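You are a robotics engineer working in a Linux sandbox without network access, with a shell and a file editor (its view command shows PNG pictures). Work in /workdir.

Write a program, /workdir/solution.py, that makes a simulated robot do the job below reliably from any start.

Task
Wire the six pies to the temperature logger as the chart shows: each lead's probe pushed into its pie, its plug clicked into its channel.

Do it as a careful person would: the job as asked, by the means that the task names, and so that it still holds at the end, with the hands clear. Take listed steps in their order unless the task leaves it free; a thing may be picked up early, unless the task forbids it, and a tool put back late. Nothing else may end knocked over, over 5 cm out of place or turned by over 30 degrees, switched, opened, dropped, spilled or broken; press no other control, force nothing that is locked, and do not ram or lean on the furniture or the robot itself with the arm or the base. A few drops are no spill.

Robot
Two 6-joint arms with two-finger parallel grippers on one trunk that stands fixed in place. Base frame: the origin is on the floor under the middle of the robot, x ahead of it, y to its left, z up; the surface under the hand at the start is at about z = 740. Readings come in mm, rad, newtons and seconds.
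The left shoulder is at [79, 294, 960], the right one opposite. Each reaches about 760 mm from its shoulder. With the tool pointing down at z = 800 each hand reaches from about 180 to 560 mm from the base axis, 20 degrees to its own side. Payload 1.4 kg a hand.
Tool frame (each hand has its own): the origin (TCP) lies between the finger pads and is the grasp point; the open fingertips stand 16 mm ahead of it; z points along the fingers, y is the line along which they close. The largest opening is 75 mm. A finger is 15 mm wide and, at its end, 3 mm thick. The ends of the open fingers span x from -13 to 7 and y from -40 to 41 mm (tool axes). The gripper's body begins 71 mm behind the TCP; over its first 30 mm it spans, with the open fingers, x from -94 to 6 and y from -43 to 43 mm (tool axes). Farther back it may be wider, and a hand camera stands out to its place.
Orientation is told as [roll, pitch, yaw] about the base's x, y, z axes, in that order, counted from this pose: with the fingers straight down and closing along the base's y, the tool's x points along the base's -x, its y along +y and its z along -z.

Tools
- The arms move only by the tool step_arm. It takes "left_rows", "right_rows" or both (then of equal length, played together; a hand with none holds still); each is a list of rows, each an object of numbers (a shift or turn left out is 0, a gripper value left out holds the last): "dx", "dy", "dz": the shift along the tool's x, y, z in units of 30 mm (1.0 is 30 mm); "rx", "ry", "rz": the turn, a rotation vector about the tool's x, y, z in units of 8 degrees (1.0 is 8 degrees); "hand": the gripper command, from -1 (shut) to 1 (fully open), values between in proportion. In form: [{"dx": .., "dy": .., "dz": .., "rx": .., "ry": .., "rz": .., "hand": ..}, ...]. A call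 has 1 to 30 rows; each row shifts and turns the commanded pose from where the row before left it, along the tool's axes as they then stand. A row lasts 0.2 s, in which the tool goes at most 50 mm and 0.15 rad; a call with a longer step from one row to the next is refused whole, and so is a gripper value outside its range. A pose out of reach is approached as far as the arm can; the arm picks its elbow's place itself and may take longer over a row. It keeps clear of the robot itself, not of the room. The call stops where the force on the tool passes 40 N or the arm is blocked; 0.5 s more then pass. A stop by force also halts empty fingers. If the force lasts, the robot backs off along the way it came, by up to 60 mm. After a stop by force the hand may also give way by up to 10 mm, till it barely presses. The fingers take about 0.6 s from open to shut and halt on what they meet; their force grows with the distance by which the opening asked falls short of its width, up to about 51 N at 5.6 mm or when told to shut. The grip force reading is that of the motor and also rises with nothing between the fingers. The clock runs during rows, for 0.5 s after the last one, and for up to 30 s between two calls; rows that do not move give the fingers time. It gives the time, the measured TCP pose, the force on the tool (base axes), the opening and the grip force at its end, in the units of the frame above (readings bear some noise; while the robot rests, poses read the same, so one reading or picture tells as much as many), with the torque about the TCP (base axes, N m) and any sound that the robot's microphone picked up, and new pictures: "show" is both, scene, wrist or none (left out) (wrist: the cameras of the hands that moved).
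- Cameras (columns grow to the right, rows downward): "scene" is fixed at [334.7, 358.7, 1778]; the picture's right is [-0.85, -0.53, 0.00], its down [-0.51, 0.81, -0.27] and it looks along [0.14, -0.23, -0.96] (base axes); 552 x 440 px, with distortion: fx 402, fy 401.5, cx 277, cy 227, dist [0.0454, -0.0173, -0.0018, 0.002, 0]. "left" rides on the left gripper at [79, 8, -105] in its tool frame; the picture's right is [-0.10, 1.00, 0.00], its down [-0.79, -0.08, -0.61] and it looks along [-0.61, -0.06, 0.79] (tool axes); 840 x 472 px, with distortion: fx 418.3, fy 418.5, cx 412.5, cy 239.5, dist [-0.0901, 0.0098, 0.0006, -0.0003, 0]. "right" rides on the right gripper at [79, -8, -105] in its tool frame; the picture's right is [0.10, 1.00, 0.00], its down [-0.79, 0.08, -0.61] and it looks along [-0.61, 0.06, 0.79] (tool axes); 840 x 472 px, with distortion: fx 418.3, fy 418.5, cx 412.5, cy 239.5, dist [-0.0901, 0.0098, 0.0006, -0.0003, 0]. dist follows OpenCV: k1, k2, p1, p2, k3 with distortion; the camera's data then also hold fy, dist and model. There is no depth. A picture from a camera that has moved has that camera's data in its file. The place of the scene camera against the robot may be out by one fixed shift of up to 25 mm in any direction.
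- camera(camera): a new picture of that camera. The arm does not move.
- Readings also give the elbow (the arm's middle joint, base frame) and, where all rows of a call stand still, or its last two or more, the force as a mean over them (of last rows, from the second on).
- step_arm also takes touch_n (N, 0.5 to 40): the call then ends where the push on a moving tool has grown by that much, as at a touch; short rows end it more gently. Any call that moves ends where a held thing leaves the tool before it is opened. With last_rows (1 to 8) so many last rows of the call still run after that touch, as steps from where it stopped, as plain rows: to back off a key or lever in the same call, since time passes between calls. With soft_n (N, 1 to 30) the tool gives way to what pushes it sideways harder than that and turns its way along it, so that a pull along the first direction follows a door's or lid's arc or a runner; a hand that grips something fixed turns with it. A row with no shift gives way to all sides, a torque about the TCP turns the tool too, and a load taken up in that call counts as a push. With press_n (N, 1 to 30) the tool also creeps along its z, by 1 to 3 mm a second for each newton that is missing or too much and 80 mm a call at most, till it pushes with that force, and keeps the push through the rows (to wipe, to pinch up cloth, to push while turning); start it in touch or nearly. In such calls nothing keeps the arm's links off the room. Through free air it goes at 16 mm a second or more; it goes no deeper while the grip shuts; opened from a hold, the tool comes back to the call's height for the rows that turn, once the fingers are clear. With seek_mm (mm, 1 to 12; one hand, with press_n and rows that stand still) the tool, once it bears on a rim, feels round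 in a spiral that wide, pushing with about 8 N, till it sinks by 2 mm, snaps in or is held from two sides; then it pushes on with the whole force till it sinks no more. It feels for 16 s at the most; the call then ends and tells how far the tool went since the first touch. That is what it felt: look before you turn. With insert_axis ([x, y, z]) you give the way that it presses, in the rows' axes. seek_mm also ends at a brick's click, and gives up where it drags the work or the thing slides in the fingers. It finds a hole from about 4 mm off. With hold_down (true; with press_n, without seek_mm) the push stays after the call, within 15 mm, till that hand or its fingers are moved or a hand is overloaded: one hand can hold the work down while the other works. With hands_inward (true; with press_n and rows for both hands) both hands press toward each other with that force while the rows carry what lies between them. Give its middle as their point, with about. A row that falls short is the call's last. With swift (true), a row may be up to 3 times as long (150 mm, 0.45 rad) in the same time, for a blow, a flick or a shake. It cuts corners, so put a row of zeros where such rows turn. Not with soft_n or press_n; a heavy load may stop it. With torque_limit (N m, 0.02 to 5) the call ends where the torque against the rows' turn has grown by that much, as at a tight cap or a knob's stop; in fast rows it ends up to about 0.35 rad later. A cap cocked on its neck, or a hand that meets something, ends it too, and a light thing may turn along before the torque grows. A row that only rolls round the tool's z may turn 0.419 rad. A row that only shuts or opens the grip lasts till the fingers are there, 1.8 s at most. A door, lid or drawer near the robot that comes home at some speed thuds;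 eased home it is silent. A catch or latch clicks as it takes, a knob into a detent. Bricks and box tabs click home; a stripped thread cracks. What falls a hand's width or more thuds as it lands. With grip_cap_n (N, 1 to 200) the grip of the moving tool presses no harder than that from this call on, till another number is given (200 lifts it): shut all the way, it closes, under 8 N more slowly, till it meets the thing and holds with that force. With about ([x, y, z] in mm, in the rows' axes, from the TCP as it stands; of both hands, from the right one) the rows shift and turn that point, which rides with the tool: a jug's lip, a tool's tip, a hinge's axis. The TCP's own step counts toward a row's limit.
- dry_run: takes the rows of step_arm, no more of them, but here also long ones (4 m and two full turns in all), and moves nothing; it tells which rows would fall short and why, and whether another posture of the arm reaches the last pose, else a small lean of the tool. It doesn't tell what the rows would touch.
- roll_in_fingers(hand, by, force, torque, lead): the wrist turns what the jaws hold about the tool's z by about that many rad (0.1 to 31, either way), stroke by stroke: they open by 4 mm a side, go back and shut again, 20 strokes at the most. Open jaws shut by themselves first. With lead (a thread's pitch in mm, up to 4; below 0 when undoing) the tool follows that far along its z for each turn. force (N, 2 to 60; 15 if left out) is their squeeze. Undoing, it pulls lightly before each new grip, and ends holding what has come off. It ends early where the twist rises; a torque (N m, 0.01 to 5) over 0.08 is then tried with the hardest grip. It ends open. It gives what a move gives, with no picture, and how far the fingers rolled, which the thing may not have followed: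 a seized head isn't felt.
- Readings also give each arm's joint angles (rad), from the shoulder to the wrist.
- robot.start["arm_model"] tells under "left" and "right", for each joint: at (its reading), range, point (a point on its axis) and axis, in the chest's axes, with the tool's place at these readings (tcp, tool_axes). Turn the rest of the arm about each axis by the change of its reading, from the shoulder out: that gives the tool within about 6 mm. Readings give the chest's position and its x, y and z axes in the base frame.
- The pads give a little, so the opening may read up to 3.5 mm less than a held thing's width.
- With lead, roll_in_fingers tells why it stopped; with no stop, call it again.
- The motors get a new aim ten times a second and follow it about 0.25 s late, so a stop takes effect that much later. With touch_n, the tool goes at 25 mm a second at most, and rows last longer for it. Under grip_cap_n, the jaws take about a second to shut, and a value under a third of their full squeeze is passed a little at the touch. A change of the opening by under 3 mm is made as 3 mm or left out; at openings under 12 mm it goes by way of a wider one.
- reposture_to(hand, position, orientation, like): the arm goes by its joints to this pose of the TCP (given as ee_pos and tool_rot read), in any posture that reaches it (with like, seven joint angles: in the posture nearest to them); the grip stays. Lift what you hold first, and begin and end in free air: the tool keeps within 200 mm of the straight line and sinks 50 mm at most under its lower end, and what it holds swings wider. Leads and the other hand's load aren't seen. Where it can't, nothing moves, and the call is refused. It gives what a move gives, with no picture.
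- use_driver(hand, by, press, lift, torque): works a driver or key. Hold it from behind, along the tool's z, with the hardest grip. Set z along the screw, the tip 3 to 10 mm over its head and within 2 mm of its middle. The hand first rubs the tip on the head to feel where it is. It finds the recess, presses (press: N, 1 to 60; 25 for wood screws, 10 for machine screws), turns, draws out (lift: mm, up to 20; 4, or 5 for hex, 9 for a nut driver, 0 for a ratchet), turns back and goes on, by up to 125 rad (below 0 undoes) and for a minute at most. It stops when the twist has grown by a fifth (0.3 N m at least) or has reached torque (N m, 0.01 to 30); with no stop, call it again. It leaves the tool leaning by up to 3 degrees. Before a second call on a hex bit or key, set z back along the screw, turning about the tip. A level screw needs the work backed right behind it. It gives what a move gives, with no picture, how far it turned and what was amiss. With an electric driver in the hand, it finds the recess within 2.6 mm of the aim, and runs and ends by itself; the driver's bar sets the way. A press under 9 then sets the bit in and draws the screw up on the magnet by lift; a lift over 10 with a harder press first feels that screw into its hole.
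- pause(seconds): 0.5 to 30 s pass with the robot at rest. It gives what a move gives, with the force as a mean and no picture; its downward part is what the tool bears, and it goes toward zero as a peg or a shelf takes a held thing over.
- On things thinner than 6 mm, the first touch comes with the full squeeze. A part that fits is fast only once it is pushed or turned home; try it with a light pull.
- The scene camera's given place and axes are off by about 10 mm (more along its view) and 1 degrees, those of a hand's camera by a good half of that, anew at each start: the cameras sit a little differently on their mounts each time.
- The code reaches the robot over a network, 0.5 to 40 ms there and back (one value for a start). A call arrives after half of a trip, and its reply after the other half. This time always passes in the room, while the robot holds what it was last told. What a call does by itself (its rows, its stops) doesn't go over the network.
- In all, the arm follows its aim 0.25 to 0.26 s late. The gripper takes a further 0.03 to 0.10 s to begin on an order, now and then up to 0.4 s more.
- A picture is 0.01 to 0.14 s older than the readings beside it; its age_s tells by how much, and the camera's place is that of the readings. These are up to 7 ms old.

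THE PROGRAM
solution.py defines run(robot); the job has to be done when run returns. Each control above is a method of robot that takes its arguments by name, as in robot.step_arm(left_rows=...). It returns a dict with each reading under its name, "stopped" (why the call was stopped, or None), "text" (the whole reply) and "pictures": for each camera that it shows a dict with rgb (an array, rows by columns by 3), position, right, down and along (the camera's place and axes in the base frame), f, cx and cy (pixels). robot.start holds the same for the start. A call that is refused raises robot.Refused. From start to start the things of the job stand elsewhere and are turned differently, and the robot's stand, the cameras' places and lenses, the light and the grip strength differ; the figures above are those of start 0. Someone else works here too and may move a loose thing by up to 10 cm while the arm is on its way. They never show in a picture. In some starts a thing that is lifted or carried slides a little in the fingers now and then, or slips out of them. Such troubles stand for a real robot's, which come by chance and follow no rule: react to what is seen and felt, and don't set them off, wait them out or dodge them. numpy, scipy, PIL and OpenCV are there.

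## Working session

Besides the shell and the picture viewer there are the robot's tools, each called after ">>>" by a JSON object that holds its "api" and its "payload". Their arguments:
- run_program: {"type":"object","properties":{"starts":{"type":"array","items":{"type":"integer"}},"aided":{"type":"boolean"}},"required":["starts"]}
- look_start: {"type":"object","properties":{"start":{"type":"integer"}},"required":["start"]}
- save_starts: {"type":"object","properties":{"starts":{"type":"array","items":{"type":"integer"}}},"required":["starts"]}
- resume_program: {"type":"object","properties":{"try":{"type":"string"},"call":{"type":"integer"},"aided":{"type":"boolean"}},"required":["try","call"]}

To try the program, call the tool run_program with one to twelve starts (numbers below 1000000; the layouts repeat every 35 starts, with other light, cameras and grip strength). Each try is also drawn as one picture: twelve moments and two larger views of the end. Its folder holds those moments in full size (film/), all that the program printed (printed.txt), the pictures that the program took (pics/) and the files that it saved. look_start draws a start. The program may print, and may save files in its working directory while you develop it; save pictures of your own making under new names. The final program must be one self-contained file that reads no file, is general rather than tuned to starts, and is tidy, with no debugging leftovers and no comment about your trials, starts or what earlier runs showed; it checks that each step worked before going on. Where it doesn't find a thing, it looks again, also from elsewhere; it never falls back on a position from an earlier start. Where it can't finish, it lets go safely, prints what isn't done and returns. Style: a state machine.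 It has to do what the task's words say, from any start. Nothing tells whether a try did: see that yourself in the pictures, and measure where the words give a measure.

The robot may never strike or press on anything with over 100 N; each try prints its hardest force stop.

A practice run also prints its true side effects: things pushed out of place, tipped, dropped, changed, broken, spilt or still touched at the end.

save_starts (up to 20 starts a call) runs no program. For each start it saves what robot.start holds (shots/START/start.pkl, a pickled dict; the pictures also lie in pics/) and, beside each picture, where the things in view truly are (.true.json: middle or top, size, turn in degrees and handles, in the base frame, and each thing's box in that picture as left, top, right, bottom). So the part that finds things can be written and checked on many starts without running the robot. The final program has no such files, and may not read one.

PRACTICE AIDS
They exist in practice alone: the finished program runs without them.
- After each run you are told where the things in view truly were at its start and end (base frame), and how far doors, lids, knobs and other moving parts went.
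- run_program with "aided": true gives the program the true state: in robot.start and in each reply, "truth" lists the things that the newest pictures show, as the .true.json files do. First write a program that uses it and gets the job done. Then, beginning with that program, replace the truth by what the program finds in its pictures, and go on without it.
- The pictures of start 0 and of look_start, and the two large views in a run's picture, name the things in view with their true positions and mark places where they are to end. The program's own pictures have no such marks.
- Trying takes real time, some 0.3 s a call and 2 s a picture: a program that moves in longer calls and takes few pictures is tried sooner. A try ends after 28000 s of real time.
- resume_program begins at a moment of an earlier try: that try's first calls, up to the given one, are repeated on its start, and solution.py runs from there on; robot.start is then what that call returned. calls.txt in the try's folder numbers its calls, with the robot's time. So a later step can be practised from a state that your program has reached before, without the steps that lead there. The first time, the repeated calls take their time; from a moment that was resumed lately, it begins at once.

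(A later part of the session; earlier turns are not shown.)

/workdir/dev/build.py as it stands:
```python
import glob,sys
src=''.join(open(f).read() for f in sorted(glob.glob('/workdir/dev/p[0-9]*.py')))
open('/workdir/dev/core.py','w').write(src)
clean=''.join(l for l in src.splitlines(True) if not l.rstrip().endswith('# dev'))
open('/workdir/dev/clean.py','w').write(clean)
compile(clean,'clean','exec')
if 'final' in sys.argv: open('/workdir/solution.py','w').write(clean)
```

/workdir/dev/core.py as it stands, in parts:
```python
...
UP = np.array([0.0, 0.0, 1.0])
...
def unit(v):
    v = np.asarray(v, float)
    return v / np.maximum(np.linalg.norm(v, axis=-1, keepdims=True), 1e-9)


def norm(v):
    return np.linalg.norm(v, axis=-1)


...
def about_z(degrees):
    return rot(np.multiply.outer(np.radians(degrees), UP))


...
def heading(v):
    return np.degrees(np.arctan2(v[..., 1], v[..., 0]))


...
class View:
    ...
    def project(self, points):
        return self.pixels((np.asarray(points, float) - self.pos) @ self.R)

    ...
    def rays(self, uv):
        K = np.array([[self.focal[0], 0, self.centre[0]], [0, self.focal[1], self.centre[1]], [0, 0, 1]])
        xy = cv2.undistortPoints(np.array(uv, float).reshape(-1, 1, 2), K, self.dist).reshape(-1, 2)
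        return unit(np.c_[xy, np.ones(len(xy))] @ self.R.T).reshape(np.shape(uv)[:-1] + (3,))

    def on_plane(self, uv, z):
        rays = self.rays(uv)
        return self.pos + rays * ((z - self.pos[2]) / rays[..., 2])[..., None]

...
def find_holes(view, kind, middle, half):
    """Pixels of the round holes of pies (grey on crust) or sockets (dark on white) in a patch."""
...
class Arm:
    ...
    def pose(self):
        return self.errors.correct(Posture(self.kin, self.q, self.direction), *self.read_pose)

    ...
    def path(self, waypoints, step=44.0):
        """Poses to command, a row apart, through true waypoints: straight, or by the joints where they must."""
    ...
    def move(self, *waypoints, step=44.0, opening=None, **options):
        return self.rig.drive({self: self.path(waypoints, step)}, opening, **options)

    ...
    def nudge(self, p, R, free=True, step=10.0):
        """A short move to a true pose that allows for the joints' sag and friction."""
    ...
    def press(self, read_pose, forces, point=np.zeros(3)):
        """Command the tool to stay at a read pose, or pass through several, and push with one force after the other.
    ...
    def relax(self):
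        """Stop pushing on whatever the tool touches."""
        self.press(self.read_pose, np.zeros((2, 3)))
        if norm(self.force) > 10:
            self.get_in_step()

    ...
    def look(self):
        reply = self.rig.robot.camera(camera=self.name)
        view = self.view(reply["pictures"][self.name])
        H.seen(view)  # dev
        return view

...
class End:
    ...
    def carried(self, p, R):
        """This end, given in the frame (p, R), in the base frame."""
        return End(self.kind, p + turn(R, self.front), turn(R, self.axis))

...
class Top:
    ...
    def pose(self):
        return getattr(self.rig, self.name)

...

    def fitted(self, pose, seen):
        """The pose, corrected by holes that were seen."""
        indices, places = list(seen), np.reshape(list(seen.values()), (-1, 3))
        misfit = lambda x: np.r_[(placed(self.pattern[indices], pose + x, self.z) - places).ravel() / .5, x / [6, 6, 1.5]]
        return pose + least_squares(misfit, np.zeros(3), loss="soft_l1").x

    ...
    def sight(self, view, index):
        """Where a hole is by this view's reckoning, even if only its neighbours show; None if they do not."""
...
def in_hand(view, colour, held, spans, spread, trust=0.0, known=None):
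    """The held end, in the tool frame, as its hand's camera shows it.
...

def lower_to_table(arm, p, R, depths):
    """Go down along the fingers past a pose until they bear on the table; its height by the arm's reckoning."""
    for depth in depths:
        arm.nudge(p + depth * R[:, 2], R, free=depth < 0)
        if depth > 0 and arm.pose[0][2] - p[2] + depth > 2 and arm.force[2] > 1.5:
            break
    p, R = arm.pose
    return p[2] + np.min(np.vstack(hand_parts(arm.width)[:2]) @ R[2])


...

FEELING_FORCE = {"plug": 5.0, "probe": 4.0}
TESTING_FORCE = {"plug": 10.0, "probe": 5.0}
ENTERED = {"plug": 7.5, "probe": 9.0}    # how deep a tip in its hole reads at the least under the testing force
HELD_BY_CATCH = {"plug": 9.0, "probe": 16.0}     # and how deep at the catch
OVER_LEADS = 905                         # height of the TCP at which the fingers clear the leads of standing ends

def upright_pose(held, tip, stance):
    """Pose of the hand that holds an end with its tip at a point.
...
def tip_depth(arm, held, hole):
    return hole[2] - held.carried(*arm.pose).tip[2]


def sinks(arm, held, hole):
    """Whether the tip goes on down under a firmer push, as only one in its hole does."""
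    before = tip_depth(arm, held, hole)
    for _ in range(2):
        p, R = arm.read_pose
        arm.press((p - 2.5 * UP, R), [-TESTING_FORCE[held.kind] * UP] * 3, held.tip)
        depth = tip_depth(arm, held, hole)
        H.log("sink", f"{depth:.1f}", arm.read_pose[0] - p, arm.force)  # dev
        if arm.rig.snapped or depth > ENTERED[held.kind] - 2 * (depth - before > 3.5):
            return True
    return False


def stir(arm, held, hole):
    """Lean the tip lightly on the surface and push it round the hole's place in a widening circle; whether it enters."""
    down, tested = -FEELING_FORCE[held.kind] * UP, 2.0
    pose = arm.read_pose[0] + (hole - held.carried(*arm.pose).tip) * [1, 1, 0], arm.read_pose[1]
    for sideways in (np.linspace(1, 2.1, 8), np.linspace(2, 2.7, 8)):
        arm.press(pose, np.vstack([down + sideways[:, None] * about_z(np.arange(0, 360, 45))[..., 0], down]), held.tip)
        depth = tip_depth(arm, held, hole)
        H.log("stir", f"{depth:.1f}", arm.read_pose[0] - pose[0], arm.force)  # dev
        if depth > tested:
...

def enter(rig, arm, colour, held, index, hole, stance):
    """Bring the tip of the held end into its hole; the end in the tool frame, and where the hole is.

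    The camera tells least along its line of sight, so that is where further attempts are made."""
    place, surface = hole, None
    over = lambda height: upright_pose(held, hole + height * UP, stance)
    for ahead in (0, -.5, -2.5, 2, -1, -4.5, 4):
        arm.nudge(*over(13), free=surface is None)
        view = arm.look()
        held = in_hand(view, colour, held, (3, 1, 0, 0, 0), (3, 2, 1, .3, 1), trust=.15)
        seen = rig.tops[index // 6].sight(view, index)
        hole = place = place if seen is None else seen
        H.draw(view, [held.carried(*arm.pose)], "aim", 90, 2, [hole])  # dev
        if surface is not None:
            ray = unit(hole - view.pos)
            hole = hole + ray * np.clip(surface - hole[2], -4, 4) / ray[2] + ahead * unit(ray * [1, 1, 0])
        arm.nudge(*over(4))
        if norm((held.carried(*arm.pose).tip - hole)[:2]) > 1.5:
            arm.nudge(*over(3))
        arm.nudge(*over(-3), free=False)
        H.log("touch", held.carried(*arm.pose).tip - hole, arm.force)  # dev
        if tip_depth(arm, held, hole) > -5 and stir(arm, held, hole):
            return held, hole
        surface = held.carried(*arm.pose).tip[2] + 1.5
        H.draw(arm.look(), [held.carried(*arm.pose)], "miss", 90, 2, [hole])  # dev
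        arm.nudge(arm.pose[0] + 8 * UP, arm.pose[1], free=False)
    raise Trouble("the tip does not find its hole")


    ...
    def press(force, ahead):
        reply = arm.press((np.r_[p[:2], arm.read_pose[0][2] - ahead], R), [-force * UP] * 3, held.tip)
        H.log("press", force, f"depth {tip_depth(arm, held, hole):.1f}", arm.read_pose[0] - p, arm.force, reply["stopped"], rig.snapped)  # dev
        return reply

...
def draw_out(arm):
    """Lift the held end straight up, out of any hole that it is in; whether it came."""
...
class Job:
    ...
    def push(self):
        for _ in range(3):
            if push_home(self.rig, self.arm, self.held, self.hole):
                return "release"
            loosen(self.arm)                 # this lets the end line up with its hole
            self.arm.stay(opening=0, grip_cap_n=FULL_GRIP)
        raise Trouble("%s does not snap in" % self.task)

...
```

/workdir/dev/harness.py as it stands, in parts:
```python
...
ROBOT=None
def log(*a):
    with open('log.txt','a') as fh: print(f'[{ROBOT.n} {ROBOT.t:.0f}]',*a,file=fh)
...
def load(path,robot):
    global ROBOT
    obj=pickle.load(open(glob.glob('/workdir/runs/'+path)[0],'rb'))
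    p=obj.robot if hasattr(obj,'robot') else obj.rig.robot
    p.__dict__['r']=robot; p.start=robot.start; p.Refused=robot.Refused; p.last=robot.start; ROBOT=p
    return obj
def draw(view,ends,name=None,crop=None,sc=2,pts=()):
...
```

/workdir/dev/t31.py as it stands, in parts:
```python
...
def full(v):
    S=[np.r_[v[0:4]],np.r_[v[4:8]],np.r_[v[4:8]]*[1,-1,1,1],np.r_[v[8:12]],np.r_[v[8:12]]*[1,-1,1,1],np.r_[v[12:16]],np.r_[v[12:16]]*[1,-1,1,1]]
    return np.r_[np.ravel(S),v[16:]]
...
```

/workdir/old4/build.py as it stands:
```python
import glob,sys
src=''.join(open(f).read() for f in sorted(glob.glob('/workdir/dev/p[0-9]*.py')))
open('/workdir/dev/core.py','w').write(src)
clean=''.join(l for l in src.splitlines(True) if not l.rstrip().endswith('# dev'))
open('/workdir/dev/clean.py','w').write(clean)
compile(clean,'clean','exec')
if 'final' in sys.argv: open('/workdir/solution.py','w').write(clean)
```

View /workdir/o.png

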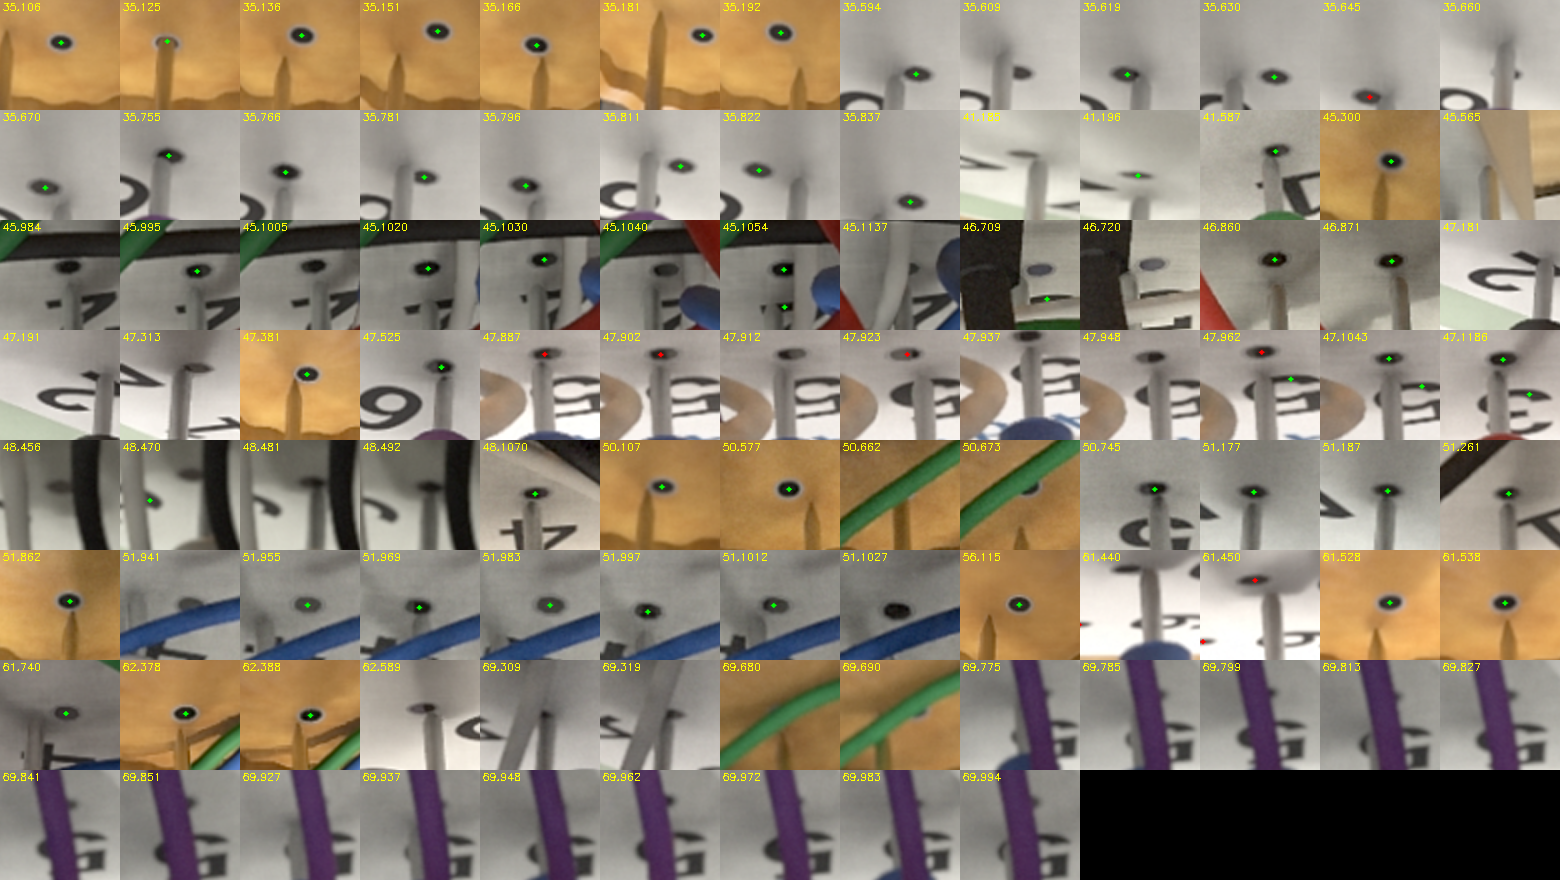

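```bash
cd /workdir; python3 - <<'E'
import sys; sys.path.insert(0,'/workdir/dev'); from sub import *
sub('p7','''FEELING_FORCE = {"plug": 5.0, "probe": 4.0}
TESTING_FORCE = {"plug": 10.0, "probe": 5.0}
ENTERED = {"plug": 7.5, "probe": 9.0}    # how deep a tip in its hole reads at the least under the testing force
HELD_BY_CATCH = {"plug": 9.0, "probe": 16.0}     # and how deep at the catch
''','''FEELING_FORCE = 4.0
TESTING_FORCE = {"plug": 10.0, "probe": 5.5}
''')
fn('p7','sinks','''
def sinks(arm, held, hole):
    """Whether the tip goes on down under a firmer push."""
    arm.press((arm.read_pose[0] - 2.5 * UP, arm.read_pose[1]), [-TESTING_FORCE[held.kind] * UP] * 3, held.tip)
    H.log("sink", f"{tip_depth(arm, held, hole):.1f}", arm.force)  # dev
    return tip_depth(arm, held, hole) > 6


def is_caught(arm, held):
    """Whether the tip stays put when it is pushed to either side with hardly any weight on it."""
    p, R = arm.read_pose
    places = [p]
    for sign, limit in ((1, 9), (-1, 13)):
        arm.press((p, R), [3 * sign * R[:, 1] - 1.5 * UP] * 2, held.tip)
        places.append(arm.read_pose[0])
        H.log("caught", f"{abs((places[-1] - places[-2]) @ R[:, 1]):.1f}", places[-1] - p, arm.force)  # dev
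        if abs((places[-1] - places[-2]) @ R[:, 1]) > limit:
            return False
    arm.press((p, R), [-FEELING_FORCE * UP] * 2, held.tip)
    return True
''')
fn('p7','stir','''
def slide_in(top, arm, held, hole):
    """Lean the tip lightly on the top and push it toward its hole, looking after each push; whether it enters."""
    down, sideways, tested, last = -FEELING_FORCE * UP, 2.0, 1.5, None
    arm.press(arm.read_pose, [down] * 2, held.tip)
    place = None
    for count in range(9):
        view, tip = arm.look(), held.carried(*arm.pose).tip
        axes = about_z(heading(tip - view.pos))
        if place is None:
            place = view.on_plane(view.project(hole), np.clip(tip[2] + 1, hole[2] - 4, hole[2] + 4))
        seen = top.hole_near(view, place, tip[2])
        place = place if seen is None else seen
        ahead, aside, _ = (place - tip) @ axes
        H.log("slide", f"{ahead:.1f} {aside:.1f} seen {seen is not None} depth {hole[2] - tip[2]:.1f} push {sideways:.1f}", arm.force)  # dev
        H.draw(view, [held.carried(*arm.pose)], "slide", 130, 2, [place])  # dev
        if hole[2] - tip[2] > tested and (seen is None or abs(aside) < 2 and ahead > -1):
            tested = hole[2] - tip[2] + 1.5
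            if sinks(arm, held, hole):
                return arm.rig.snapped or is_caught(arm, held)
        if last is not None:
            sideways += np.interp(norm((place - tip - last)[:2]), (1, 2, 3, 6), (.45, 0, 0, -.5))
        last = place - tip
        if seen is None:
            ahead, aside, _ = [ahead, aside, 0] + about_z(137 * count) @ [2.5, 0, 0]
        elif abs(aside) < 2.5:
            ahead = min(ahead, -3)       # a hole that shows in line with the pin lies before it
        way = axes @ unit([ahead, aside, 0])
        arm.press(arm.read_pose, down + np.outer([.6, .8, 1], min(sideways, 4.5) * way), held.tip)
    return False


def brush_aside(arm, held, pose):
    """Take the tip round just above the top, so that no lead stays where the body would pinch it."""
    radii = np.r_[6, np.full(9, 11), 6]
    arm.nudge(*pose, free=False)
    p, R = arm.read_pose
    circle = radii[:, None] * about_z(45 * np.arange(len(radii)))[..., 0]
    arm.press((p + circle, R), np.zeros(3), held.tip)
''')
fn('p7','enter','''
def enter(rig, arm, colour, held, index, hole, stance):
    """Try to bring the tip of the held end into its hole; the end in the tool frame, and whether it is in."""
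    top = rig.tops[index // 6]
    over = lambda height: upright_pose(held, hole + height * UP, stance)
    for first in (True, False):
        arm.nudge(*over(13), free=first)
        view = arm.look()
        held = in_hand_again(view, colour, held)
        seen = top.sight(view, index)
        hole = hole if seen is None else seen
        H.draw(view, [held.carried(*arm.pose)], "aim", 130, 2, [hole])  # dev
        if first and rig.standing:
            brush_aside(arm, held, over(1.5))
        arm.nudge(*over(4))
        arm.nudge(*over(-3), free=False)
        H.log("touch", held.carried(*arm.pose).tip - hole, arm.force)  # dev
        if tip_depth(arm, held, hole) > -5 and slide_in(top, arm, held, hole):
            return held, True
        arm.relax()
        arm.nudge(arm.pose[0] + 8 * UP, arm.pose[1], free=False)
    return held, False
''')
sub('p4','''    def fitted(self, pose, seen):''','''    def hole_near(self, view, place, z):
        """Where on the level z a view shows the hole that is expected at a place; None if it does not."""
        pixels = find_holes(view, self.kind, place, (25, 25))
        if not len(pixels):
            return None
        gaps = norm(np.cross(view.rays(pixels), place - view.pos))
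        return view.on_plane(pixels[gaps.argmin()], z) if gaps.min() < 6 else None

    def fitted(self, pose, seen):''')
sub('p5','''def lower_to_table(''','''def in_hand_again(view, colour, held):
    """The held end as a new picture shows it, unless that shows it less clearly than an earlier one did."""
    found = in_hand(view, colour, held, (4, 2, 1, 0, 1), (4, 2.5, 2, .7, 2), trust=.3)
    held.quality -= .02
    return found if found.quality > held.quality - .05 else held


def lower_to_table(''')
E
python3 dev/build.py
cat > dev/x2.py <<'E'
import sys; sys.path.insert(0,'/workdir/dev')
from core import *
import harness as H
def trials(job,n,index=None,seed=0):
    rig,arm,task=job.rig,job.arm,job.task
    index=task.hole if index is None else index
    held=job.held
    if not hasattr(held,'quality'): held.quality=0
    rng=np.random.default_rng(seed)
    for i in range(n):
        t0=H.ROBOT.t; rig.snapped=False
        H.log('TRIAL',i,index)
        held,ok=enter(rig,arm,task.colour,held,index,job.hole,job.stance)
        arm.look(); tr=H.ROBOT.truth.get(f'{task.colour} {task.kind}')
        H.log('RESULT',ok,f'{H.ROBOT.t-t0:.0f}s',tr and tr['centre'],tr and tr.get('tilt'),rig.snapped)
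        arm.relax(); draw_out(arm)
        arm.move(upright_pose(held,job.hole+[*rng.normal(0,8,2),45],job.stance),upright_pose(held,job.hole+26*UP,job.stance))
    job.held=held
E
cat > solution.py <<'E'
import sys; sys.path.insert(0,'/workdir/dev')
from x2 import *
def run(robot):
    job=H.load('027_start35/ck/97_black_probe_enter.pkl',robot)
    trials(job,6)
E
```

```text
(no output)
```

>>> {"api": "resume_program", "payload": {"try": "027_start35", "call": 97, "aided": true}}

```text
start 35: the program ran to its end; ended at 276 s after 337 calls; force stops 0; side effects: lg black lead probe is still touched; lg black lead is still touched; picture: runs/029_start35/film.png
truly, at the start (base frame, mm): red lead middle [533.0, 528.0, 743.0]; red probe middle [404.0, 489.0, 746.0], turned -65.0 degrees; red plug middle [426.0, 457.0, 746.0], turned -65.0 degrees; blue lead middle [609.0, 324.0, 743.0]; blue probe middle [493.0, 390.0, 746.0], turned -112.0 degrees; blue plug middle [485.0, 353.0, 746.0], turned -112.0 degrees; green lead middle [584.0, 234.0, 743.0]; green probe middle [461.0, 289.0, 746.0], turned -106.0 degrees; green plug middle [457.0, 250.0, 746.0], turned -106.0 degrees; black lead middle [498.0, -160.0, 743.0]; black probe middle [372.0, -112.0, 746.0], turned -103.0 degrees; black plug middle [370.0, -150.0, 746.0], turned -103.0 degrees; white lead middle [580.0, -225.0, 743.0]; white probe middle [446.0, -222.0, 746.0], turned -83.0 degrees; white plug middle [456.0, -260.0, 746.0], turned -83.0 degrees; purple lead middle [537.0, -385.0, 743.0]
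truly, at the end (base frame, mm): red lead middle [533.0, 528.0, 743.0]; red probe middle [404.0, 489.0, 746.0], turned -65.0 degrees; red plug middle [426.0, 457.0, 746.0], turned -65.0 degrees; blue lead middle [609.0, 324.0, 743.0]; blue probe middle [493.0, 390.0, 746.0], turned -112.0 degrees; blue plug middle [485.0, 353.0, 746.0], turned -112.0 degrees; green lead middle [584.0, 234.0, 743.0]; green probe middle [461.0, 289.0, 746.0], turned -106.0 degrees; green plug middle [457.0, 250.0, 746.0], turned -106.0 degrees; black lead middle [494.0, 19.0, 818.0]; black probe middle [469.0, 78.0, 859.0], turned -59.0 degrees; black plug middle [396.0, -121.0, 749.0], turned -16.0 degrees; white lead middle [580.0, -225.0, 743.0]; white probe middle [446.0, -222.0, 746.0], turned -83.0 degrees; white plug middle [456.0, -260.0, 746.0], turned -83.0 degrees; purple lead middle [537.0, -385.0, 743.0]
```

```bash
cd /workdir; grep -vE "nudge|holes|in hand" runs/029_start35/log.txt | cut -c1-110
```

```text
[97 94] TRIAL 0 1
[101 98] touch [ 2.8 -1.4  2.2] [-1.5 -1.1  0.1]
[104 98] slide -0.7 1.7 seen True depth -1.8 push 2.0 [-1.4  0.1  3.6]
[107 100] slide 1.6 0.6 seen True depth -0.3 push 2.0 [1.4 1.1 1.9]
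[110 101] slide 10.9 0.1 seen True depth 4.3 push 2.0 [5.  2.8 0. ]
[112 102] sink 6.1 [0.6 0.3 5.8]
[114 103] caught 5.4 [-3.5  4.1  0.9] [-3.9 -5.2  0.1]
[116 104] caught 7.8 [ 2.8 -0.7  0.7] [-1.6  5.  -1. ]
[119 105] RESULT True 11s [467.0, 77.0, 820.0] 3 False
[124 110] TRIAL 1 1
[128 114] touch [-0.2 -1.  -0. ] [-1.4 -1.3  3.6]
[131 114] slide 10.0 0.4 seen True depth 6.0 push 2.0 [1.5 1.2 0.6]
[133 116] sink 10.0 [-1.1  0.9  3.8]
[135 117] caught 3.5 [-2.3  2.6  0.7] [ 0.1 -3.8 -1.3]
[137 118] caught 6.3 [ 2.7 -1.3  0.7] [-1.9  2.2  2. ]
[140 119] RESULT True 8s [467.0, 78.0, 819.0] 2 False
[145 124] TRIAL 2 1
[149 128] touch [2.1 3.3 5.5] [-2.  -1.3  1.7]
[155 132] touch [-0.7  1.4 -1.2] [-0.8 -0.1  0.1]
[158 133] slide -3.4 -0.9 seen True depth 2.4 push 2.0 [-2.3 -0.6  3.5]
[161 134] slide -3.3 -0.3 seen True depth 2.8 push 2.0 [-4.4 -1.7  3. ]
[164 136] slide -3.3 -0.7 seen True depth 2.4 push 2.5 [-0.2  0.3  3.5]
[167 137] slide -2.9 -0.4 seen True depth 2.1 push 2.9 [3.  3.4 3.2]
[170 138] slide -0.9 -0.1 seen True depth 1.6 push 3.4 [2.2 2.4 5.1]
[172 139] sink 2.4 [-1.6 -0.7  7. ]
[175 140] slide -0.7 -0.1 seen True depth 2.6 push 3.4 [2.9 2.3 7. ]
[178 142] slide 0.1 -0.1 seen True depth 2.6 push 3.8 [1.3 1.7 5.7]
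[181 143] slide 0.4 -0.2 seen True depth 2.7 push 4.3 [3.3 2.9 5.2]
[184 144] slide 14.8 0.1 seen True depth 6.8 push 4.7 [3.9 5.1 3.7]
[186 145] sink 6.5 [-0.1  0.8  7.5]
[188 146] caught 4.7 [-2.9  3.7  1.2] [ 0.6 -2.8  1.1]
[190 147] caught 6.4 [ 1.7 -0.7  1.3] [-0.7  2.2  2.1]
[193 148] RESULT True 24s [464.0, 74.0, 825.0] 10 False
[198 153] TRIAL 3 1
[202 157] touch [ 1.3 -0.2 -0.7] [-2.1 -1.7  2. ]
[205 158] slide -0.4 1.4 seen False depth 0.9 push 2.0 [1.  0.  6.3]
[208 159] slide -2.0 -6.6 seen True depth 0.3 push 2.0 [-3.1 -3.9  2.5]
[211 160] slide -1.8 -6.6 seen True depth 0.5 push 1.5 [-2.5 -1.3  5.7]
[214 161] slide -1.9 -5.7 seen True depth 0.0 push 1.9 [-0.9  1.8  3.2]
[217 162] slide -1.3 -4.3 seen True depth 0.3 push 2.4 [-1.2  1.4  3.7]
[220 164] slide -1.0 -1.5 seen True depth 0.2 push 2.6 [-1.6  0.5  3.8]
[223 165] slide -0.7 -1.2 seen True depth -0.1 push 2.6 [-2.6 -0.9  4.2]
[226 166] slide -0.2 -1.0 seen True depth -0.4 push 3.1 [-3.4 -1.6  4.9]
[229 168] slide 0.1 -0.8 seen True depth -0.5 push 3.5 [-0.4  0.6  4.4]
[237 174] touch [1.4 0.2 0.1] [-1.2 -0.2  1.3]
[240 175] slide -1.5 3.1 seen True depth 0.8 push 2.0 [-0.9 -0.2  3.9]
[243 176] slide -2.5 2.4 seen True depth 0.3 push 2.0 [1.6 0.  3.1]
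[246 178] slide -2.3 2.1 seen True depth 0.8 push 2.3 [ 0.6 -1.2  6.4]
[249 179] slide -2.4 2.4 seen True depth 0.3 push 2.8 [2.8 0.6 5.2]
[252 180] slide -1.7 2.3 seen True depth 1.2 push 3.2 [ 2.3 -0.4  5.8]
[255 181] slide -0.1 0.9 seen True depth 0.4 push 3.7 [2.3 1.  6.4]
[258 182] slide -0.2 0.7 seen True depth 0.5 push 3.7 [1.5 2.1 4.9]
[261 184] slide 0.6 0.5 seen True depth 1.2 push 4.1 [ 0.9 -0.5  5.8]
[264 185] slide 1.5 0.4 seen True depth 1.9 push 4.6 [2.1 2.3 4.9]
[266 186] sink 2.0 [-0.6 -0.8  6.1]
[271 189] RESULT False 36s [469.0, 78.0, 833.0] 11 False
[276 194] TRIAL 4 1
[280 198] touch [ 3.7 -0.6  0.1] [0.1 0.1 0.6]
[283 199] slide -1.8 -1.8 seen True depth 0.4 push 2.0 [ 0.4 -0.1  6.7]
[286 200] slide -1.2 -1.7 seen True depth 0.6 push 2.0 [0.5 0.7 4.1]
[289 201] slide -0.6 -1.7 seen True depth 0.9 push 2.5 [-0.4  1.1  4.8]
[292 202] slide -0.2 -1.4 seen True depth 0.9 push 2.9 [0.6 2.2 4.2]
[295 204] slide -1.0 -0.9 seen True depth 1.1 push 3.4 [-2.5 -1.2  3.8]
[298 205] slide 0.6 -0.8 seen True depth 0.8 push 3.8 [1.4 2.7 5.6]
[301 206] slide 0.8 -0.6 seen True depth 1.2 push 4.0 [1.6 2.9 8.1]
[304 207] slide 1.9 -0.7 seen True depth 1.7 push 4.4 [0.3 0.8 6. ]
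[306 208] sink 0.5 [-1.6 -1.2  9.2]
[309 209] slide 2.6 -0.3 seen True depth 1.3 push 4.8 [-1.2  1.9  5.1]
[317 216] touch [-0.   1.7  0.1] [-0.3  0.7  0.8]
[320 217] slide -1.3 0.6 seen True depth 2.2 push 2.0 [-0.3 -0.2  4.8]
[323 218] slide -1.7 0.4 seen True depth 3.0 push 2.0 [-2.9 -0.9  3.2]
[326 219] slide -1.5 0.5 seen True depth 3.3 push 2.5 [3.  2.  4.2]
[329 220] slide -1.6 0.8 seen True depth 4.1 push 2.9 [3.1 2.5 3.7]
[332 222] slide -1.3 0.5 seen True depth 4.9 push 3.4 [1.3 0.6 6.3]
[335 223] slide 0.3 0.6 seen True depth 5.5 push 3.8 [2.4 1.  5.7]
[337 224] sink 5.4 [ 0.1 -0.3  7.5]
[340 225] slide 0.2 0.5 seen True depth 5.4 push 4.0 [2.8 1.4 3.6]
[343 226] slide 0.4 0.3 seen True depth 6.7 push 4.4 [-1.1 -0.8  5.1]
[346 228] slide 3.0 0.3 seen True depth 7.6 push 4.9 [ 0.3 -1.4  6.1]
[348 229] sink 6.3 [-0.8 -1.5  8.5]
[350 230] caught 20.1 [-13.4  15.    1.3] [-1.7 -1.   1.4]
[353 231] RESULT False 37s [453.0, 94.0, 834.0] 19 False
[358 237] TRIAL 5 1
[362 240] touch [ 2.4  0.3 -0.6] [-0.4 -1.4 -0.1]
[365 241] slide -0.9 3.0 seen False depth 1.2 push 2.0 [1.1 0.2 2.6]
[368 242] slide -1.5 -3.8 seen True depth 1.1 push 2.0 [-0.3 -2.4  3.3]
[371 244] slide -1.4 -3.8 seen True depth 1.3 push 1.5 [-0.8 -1.   2.5]
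[374 245] slide -0.7 -1.8 seen True depth -0.3 push 1.9 [-1.1  1.   5. ]
[377 246] slide -0.8 -2.1 seen True depth -0.2 push 1.9 [-0.7  1.8  5.3]
[380 247] slide -1.1 -1.6 seen True depth -0.8 push 2.4 [-0.8  1.6  3. ]
[383 248] slide -0.9 -1.5 seen True depth -0.4 push 2.9 [-1.7  0.5  3.7]
[386 250] slide -0.8 -1.1 seen True depth -0.6 push 3.3 [-2.   0.6  4.4]
[389 251] slide -0.7 -1.0 seen True depth -0.1 push 3.8 [1.9 2.9 5.1]
[397 257] touch [ 2.9 -0.7 -0.2] [0.1 0.  1.2]
[400 258] slide -2.2 2.5 seen True depth 0.7 push 2.0 [-0.1 -0.2  6.6]
[403 259] slide -2.6 2.2 seen True depth 0.2 push 2.0 [-1.4 -0.8  4.1]
[406 260] slide -2.5 2.0 seen True depth 0.2 push 2.5 [ 1.5 -0.3  5.7]
[409 262] slide -2.1 2.0 seen True depth -0.4 push 2.9 [ 0.7 -0.9  5.3]
[412 263] slide -1.7 1.8 seen True depth -0.5 push 3.4 [2.4 0.6 4.5]
[415 264] slide -2.0 2.0 seen True depth 0.2 push 3.8 [-0.6 -3.3  3.8]
[418 265] slide -1.4 2.0 seen True depth -0.1 push 4.3 [2.7 0.4 4.6]
[421 266] slide -0.5 1.0 seen True depth -0.1 push 4.7 [4.8 1.3 5.3]
[424 268] slide 0.2 0.9 seen True depth -0.1 push 5.0 [4.  1.1 4.8]
[429 271] RESULT False 34s [471.0, 80.0, 832.0] 17 False
```

```bash
cd /workdir; ls; ls dev; wc -l dev/p*.py; cat dev/build.py
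```

```text
dev
o.png
old
old2
old3
old4
pics
runs
shots
solution.py
start0
tmp
__pycache__
build.py
clean.py
core.py
ev.py
harness.py
kin.py
lib.py
mont.py
p1_geom.py
p2_arm.py
p3_ends.py
p4_survey.py
p5_pick.py
p6_pivot.py
p7_insert.py
p8_job.py
plot.py
st.py
st2.py
st3.py
st4.py
st5.py
sub.py
t1.py
t10.py
t11.py
t12.py
t13.py
t14.py
t15.py
t16.py
t17.py
t18.py
t19.py
t2.py
t20.py
t21.py
t22.py
t23.py
t24.py
t25.py
t26.py
t27.py
t28.py
t29.py
t3.py
t30.py
t31.py
t32.py
t33.py
t34.py
t35.py
t36.py
t4.py
t40.py
t41.py
t42.py
t43.py
t44.py
t5.py
t6.py
t7.py
t8.py
t9.py
vis0.py
x1.py
x2.py
  317 dev/p1_geom.py
  373 dev/p2_arm.py
  295 dev/p3_ends.py
  256 dev/p4_survey.py
  214 dev/p5_pick.py
  119 dev/p6_pivot.py
  220 dev/p7_insert.py
  170 dev/p8_job.py
   13 dev/plot.py
 1977 total
import glob,sys
src=''.join(open(f).read() for f in sorted(glob.glob('/workdir/dev/p[0-9]*.py')))
open('/workdir/dev/core.py','w').write(src)
clean=''.join(l for l in src.splitlines(True) if not l.rstrip().endswith('# dev'))
open('/workdir/dev/clean.py','w').write(clean)
compile(clean,'clean','exec')
if 'final' in sys.argv: open('/workdir/solution.py','w').write(clean)
```

```bash
cd /workdir; cat dev/p7*.py
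```

```text
# ---------------------------------------------------------------- putting an end into its hole

FEELING_FORCE = 4.0
TESTING_FORCE = {"plug": 10.0, "probe": 5.5}
OVER_LEADS = 905                         # height of the TCP at which the fingers clear the leads of standing ends


def upright_pose(held, tip, stance):
    """Pose of the hand that holds an end with its tip at a point.

    A stance is the hand's compass direction and the degrees by which the end leans from upright along it."""
    yaw, lean = np.moveaxis(stance, -1, 0)
    R = leaning(yaw, swing_of(held))
    R = rot(np.radians(lean)[..., None] * R[..., 1]) @ rot(np.cross(turn(R, held.axis), -UP)) @ R
    return tip - turn(R, held.tip), R


def stances(rig, arm, held, index, leans=(0,)):
    """Stances over a hole, and their merit: 1 with ample room, 0 or less with none."""
    hole, offsets = rig.holes[index], np.array(list(itertools.product(range(-40, 41, 10), leans)), float)
    options = offsets + [heading(hole - arm.base), 0]
    over = lambda height: upright_pose(held, hole + height * UP, options)
    depth = PIN_LENGTH[held.kind]
    q, room = arm.reading_for(*over(-depth - 12))[2:]
    room = np.minimum(room, arm.room(*over(25)))
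    gap = hand_clearance(rig, *over(-depth), RELEASE_OPENING)
    cramped = np.clip(.05 - room_from_frame(*arm.pushing(q, -20 * UP, held.tip), arm.side), 0, .15)
    merit = np.minimum(np.minimum((room - .02) / .07, (gap + 8) / 16), 1) - np.abs(offsets) @ [.005, .25]
    return options, np.where(room > .005, merit - 3 * cramped * np.clip(merit, 0, 1), -2)


def plan_swing(rig, arm, held, index):
    """The least swing that will do for a hole, the one that suits it best, and the largest."""
    swings = np.arange(22, 59, 3)
    merit = stances(rig, arm, swung(held, swings[:, None]), index)[1].max(1)
    good = swings[merit > min(.05, merit.max() - .3)]
    least, most = good.min() - 1, good.max() + 1
    wanted = min(max(31, least + 9), least + .45 * (most - least))
    H.log("swings", merit.round(1).tolist(), least, wanted, most)  # dev
    return min(least, wanted - 5), wanted, min(most + 1, max(42, wanted + 7))


def choose_stance(rig, arm, held, index):
    hole = rig.holes[index]
    options, merit = stances(rig, arm, held, index, leans=(0, -2.5, 2.5, -4.5, 4.5))
    for k in np.argsort(-merit)[:12]:
        H.log("stance", options[k], f"merit {merit[k]:.2f}")  # dev
        heights = 26, -PIN_LENGTH[held.kind] - 15
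        if merit[k] > -.8 and arm.reaches(*(upright_pose(held, hole + height * UP, options[k]) for height in heights)):
            return options[k]
    raise Trouble("the hand has no room over the hole")


def hover(rig, arm, colour, held, index):
    """Bring the held end upright over its hole, wherever that is now; the end, the hole's place and the stance."""
    top, moved = rig.tops[index // 6], True
    for _ in range(4):
        hole, stance = rig.holes[index], choose_stance(rig, arm, held, index)
        nearer = hole - 60 * unit((hole - arm.base) * [1, 1, 0])
        over = lambda height: nearest_in_reach(arm, *upright_pose(held, hole + height * UP, stance),
                                               upright_pose(swung(held, 55), nearer + height * UP, stance))
        if rig.standing:
            arm.move(over(80), over(50), over(26))
        else:
            p, R = arm.pose          # a low way drags the lead's other end least
            arm.move(nearest_in_reach(arm, np.r_[p[:2], over(26)[0][2]], R, over(26)), over(26))
        view = arm.look()
        held = in_hand(view, colour, held, (6, 3, 1, 0, 1), (4, 2.5, 2, .7, 2), trust=.5)
        seen = top.sight(view, index)
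        if seen is not None or not moved:
            return held, hole if seen is None else seen, stance
        arm.move(over(80), viewpoint(arm, np.r_[top.pose[:2], top.z], 290, stance[0], 15, ahead=14))
        if not top.track(arm.look()):
            raise Trouble("the %s is not where it was" % top.name)
        moved = norm(rig.holes[index] - hole) > 5
    raise Trouble("the %s keeps moving" % top.name)


def tip_depth(arm, held, hole):
    return hole[2] - held.carried(*arm.pose).tip[2]


def sinks(arm, held, hole):
    """Whether the tip goes on down under a firmer push."""
    arm.press((arm.read_pose[0] - 2.5 * UP, arm.read_pose[1]), [-TESTING_FORCE[held.kind] * UP] * 3, held.tip)
    H.log("sink", f"{tip_depth(arm, held, hole):.1f}", arm.force)  # dev
    return tip_depth(arm, held, hole) > 6


def is_caught(arm, held):
    """Whether the tip stays put when it is pushed to either side with hardly any weight on it."""
    p, R = arm.read_pose
    places = [p]
    for sign, limit in ((1, 9), (-1, 13)):
        arm.press((p, R), [3 * sign * R[:, 1] - 1.5 * UP] * 2, held.tip)
        places.append(arm.read_pose[0])
        H.log("caught", f"{abs((places[-1] - places[-2]) @ R[:, 1]):.1f}", places[-1] - p, arm.force)  # dev
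        if abs((places[-1] - places[-2]) @ R[:, 1]) > limit:
            return False
    arm.press((p, R), [-FEELING_FORCE * UP] * 2, held.tip)
    return True


def slide_in(top, arm, held, hole):
    """Lean the tip lightly on the top and push it toward its hole, looking after each push; whether it enters."""
    down, sideways, tested, last = -FEELING_FORCE * UP, 2.0, 1.5, None
    arm.press(arm.read_pose, [down] * 2, held.tip)
    place = None
    for count in range(9):
        view, tip = arm.look(), held.carried(*arm.pose).tip
        axes = about_z(heading(tip - view.pos))
        if place is None:
            place = view.on_plane(view.project(hole), np.clip(tip[2] + 1, hole[2] - 4, hole[2] + 4))
        seen = top.hole_near(view, place, tip[2])
        place = place if seen is None else seen
        ahead, aside, _ = (place - tip) @ axes
        H.log("slide", f"{ahead:.1f} {aside:.1f} seen {seen is not None} depth {hole[2] - tip[2]:.1f} push {sideways:.1f}", arm.force)  # dev
        H.draw(view, [held.carried(*arm.pose)], "slide", 130, 2, [place])  # dev
        if hole[2] - tip[2] > tested and (seen is None or abs(aside) < 2 and ahead > -1):
            tested = hole[2] - tip[2] + 1.5
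            if sinks(arm, held, hole):
                return arm.rig.snapped or is_caught(arm, held)
        if last is not None:
            sideways += np.interp(norm((place - tip - last)[:2]), (1, 2, 3, 6), (.45, 0, 0, -.5))
        last = place - tip
        if seen is None:
            ahead, aside, _ = [ahead, aside, 0] + about_z(137 * count) @ [2.5, 0, 0]
        elif abs(aside) < 2.5:
            ahead = min(ahead, -3)       # a hole that shows in line with the pin lies before it
        way = axes @ unit([ahead, aside, 0])
        arm.press(arm.read_pose, down + np.outer([.6, .8, 1], min(sideways, 4.5) * way), held.tip)
    return False


def brush_aside(arm, held, pose):
    """Take the tip round just above the top, so that no lead stays where the body would pinch it."""
    radii = np.r_[6, np.full(9, 11), 6]
    arm.nudge(*pose, free=False)
    p, R = arm.read_pose
    circle = radii[:, None] * about_z(45 * np.arange(len(radii)))[..., 0]
    arm.press((p + circle, R), np.zeros(3), held.tip)


def enter(rig, arm, colour, held, index, hole, stance):
    """Try to bring the tip of the held end into its hole; the end in the tool frame, and whether it is in."""
    top = rig.tops[index // 6]
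    over = lambda height: upright_pose(held, hole + height * UP, stance)
    for first in (True, False):
        arm.nudge(*over(13), free=first)
        view = arm.look()
        held = in_hand_again(view, colour, held)
        seen = top.sight(view, index)
        hole = hole if seen is None else seen
        H.draw(view, [held.carried(*arm.pose)], "aim", 130, 2, [hole])  # dev
        if first and rig.standing:
            brush_aside(arm, held, over(1.5))
        arm.nudge(*over(4))
        arm.nudge(*over(-3), free=False)
        H.log("touch", held.carried(*arm.pose).tip - hole, arm.force)  # dev
        if tip_depth(arm, held, hole) > -5 and slide_in(top, arm, held, hole):
            return held, True
        arm.relax()
        arm.nudge(arm.pose[0] + 8 * UP, arm.pose[1], free=False)
    return held, False


def push_home(rig, arm, held, hole):
    """Push an entered end straight down, harder and harder, until it snaps in and once more; whether it did."""
    p, R = arm.read_pose

    def press(force, ahead):
        reply = arm.press((np.r_[p[:2], arm.read_pose[0][2] - ahead], R), [-force * UP] * 3, held.tip)
        H.log("press", force, f"depth {tip_depth(arm, held, hole):.1f}", arm.read_pose[0] - p, arm.force, reply["stopped"], rig.snapped)  # dev
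        return reply

    if held.kind == "probe":
        press(4, 6)
    for force in range(8 if held.kind == "probe" else 12, 37, 4):
        last = rig.snapped
        if press(force, 2)["stopped"] or last:
            break
        askew = norm((arm.read_pose[0] - p)[:2]) > 5 + force / 5
        if not rig.snapped and (askew or force >= 16 and tip_depth(arm, held, hole) < HELD_BY_CATCH[held.kind]):
            break
    if force > 16 and arm.force[2] > force / 2:
        press(force / 2, 0)
    press(4, 0)
    arm.relax()
    H.log("press", 0, f"depth {tip_depth(arm, held, hole):.1f}", arm.read_pose[0] - p, arm.force, None, rig.snapped)  # dev
    return rig.snapped


def withdraw(arm):
    """Open the fingers and draw them back along their length, so that they slip out from under any lead."""
    arm.stay(2, opening=RELEASE_OPENING)
    p, R = arm.pose
    drawn = lambda height: nearest_in_reach(arm, p + R[:, 2] * height / R[2, 2], R, (p + height * UP, R))
    arm.move(drawn(18), step=12)
    arm.move(drawn(45), drawn(OVER_LEADS - p[2]), step=22)


def rise(arm):
    """Take the hand up over the leads, and point the fingers down, so that none stays hanging on them."""
    p, R = arm.pose
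    p, R = nearest_in_reach(arm, np.r_[p[:2], max(p[2], OVER_LEADS + 10)], R, home_pose(arm))
    steep = leaning(heading(np.cross(R[:, 1], UP)), 0)
    easy = np.r_[arm.base[:2] + 260 * unit((p - arm.base)[:2]), OVER_LEADS + 10]
    arm.move((p, R), nearest_in_reach(arm, p, steep, (easy, steep)), step=30)


def draw_out(arm):
    """Lift the held end straight up, out of any hole that it is in; whether it came."""
    p, R = arm.pose
    for height in (12, 25, 40):
        arm.nudge(p + height * UP, R, free=False)
        if arm.pose[0][2] - p[2] < height - 11:
            return False
    return True
```

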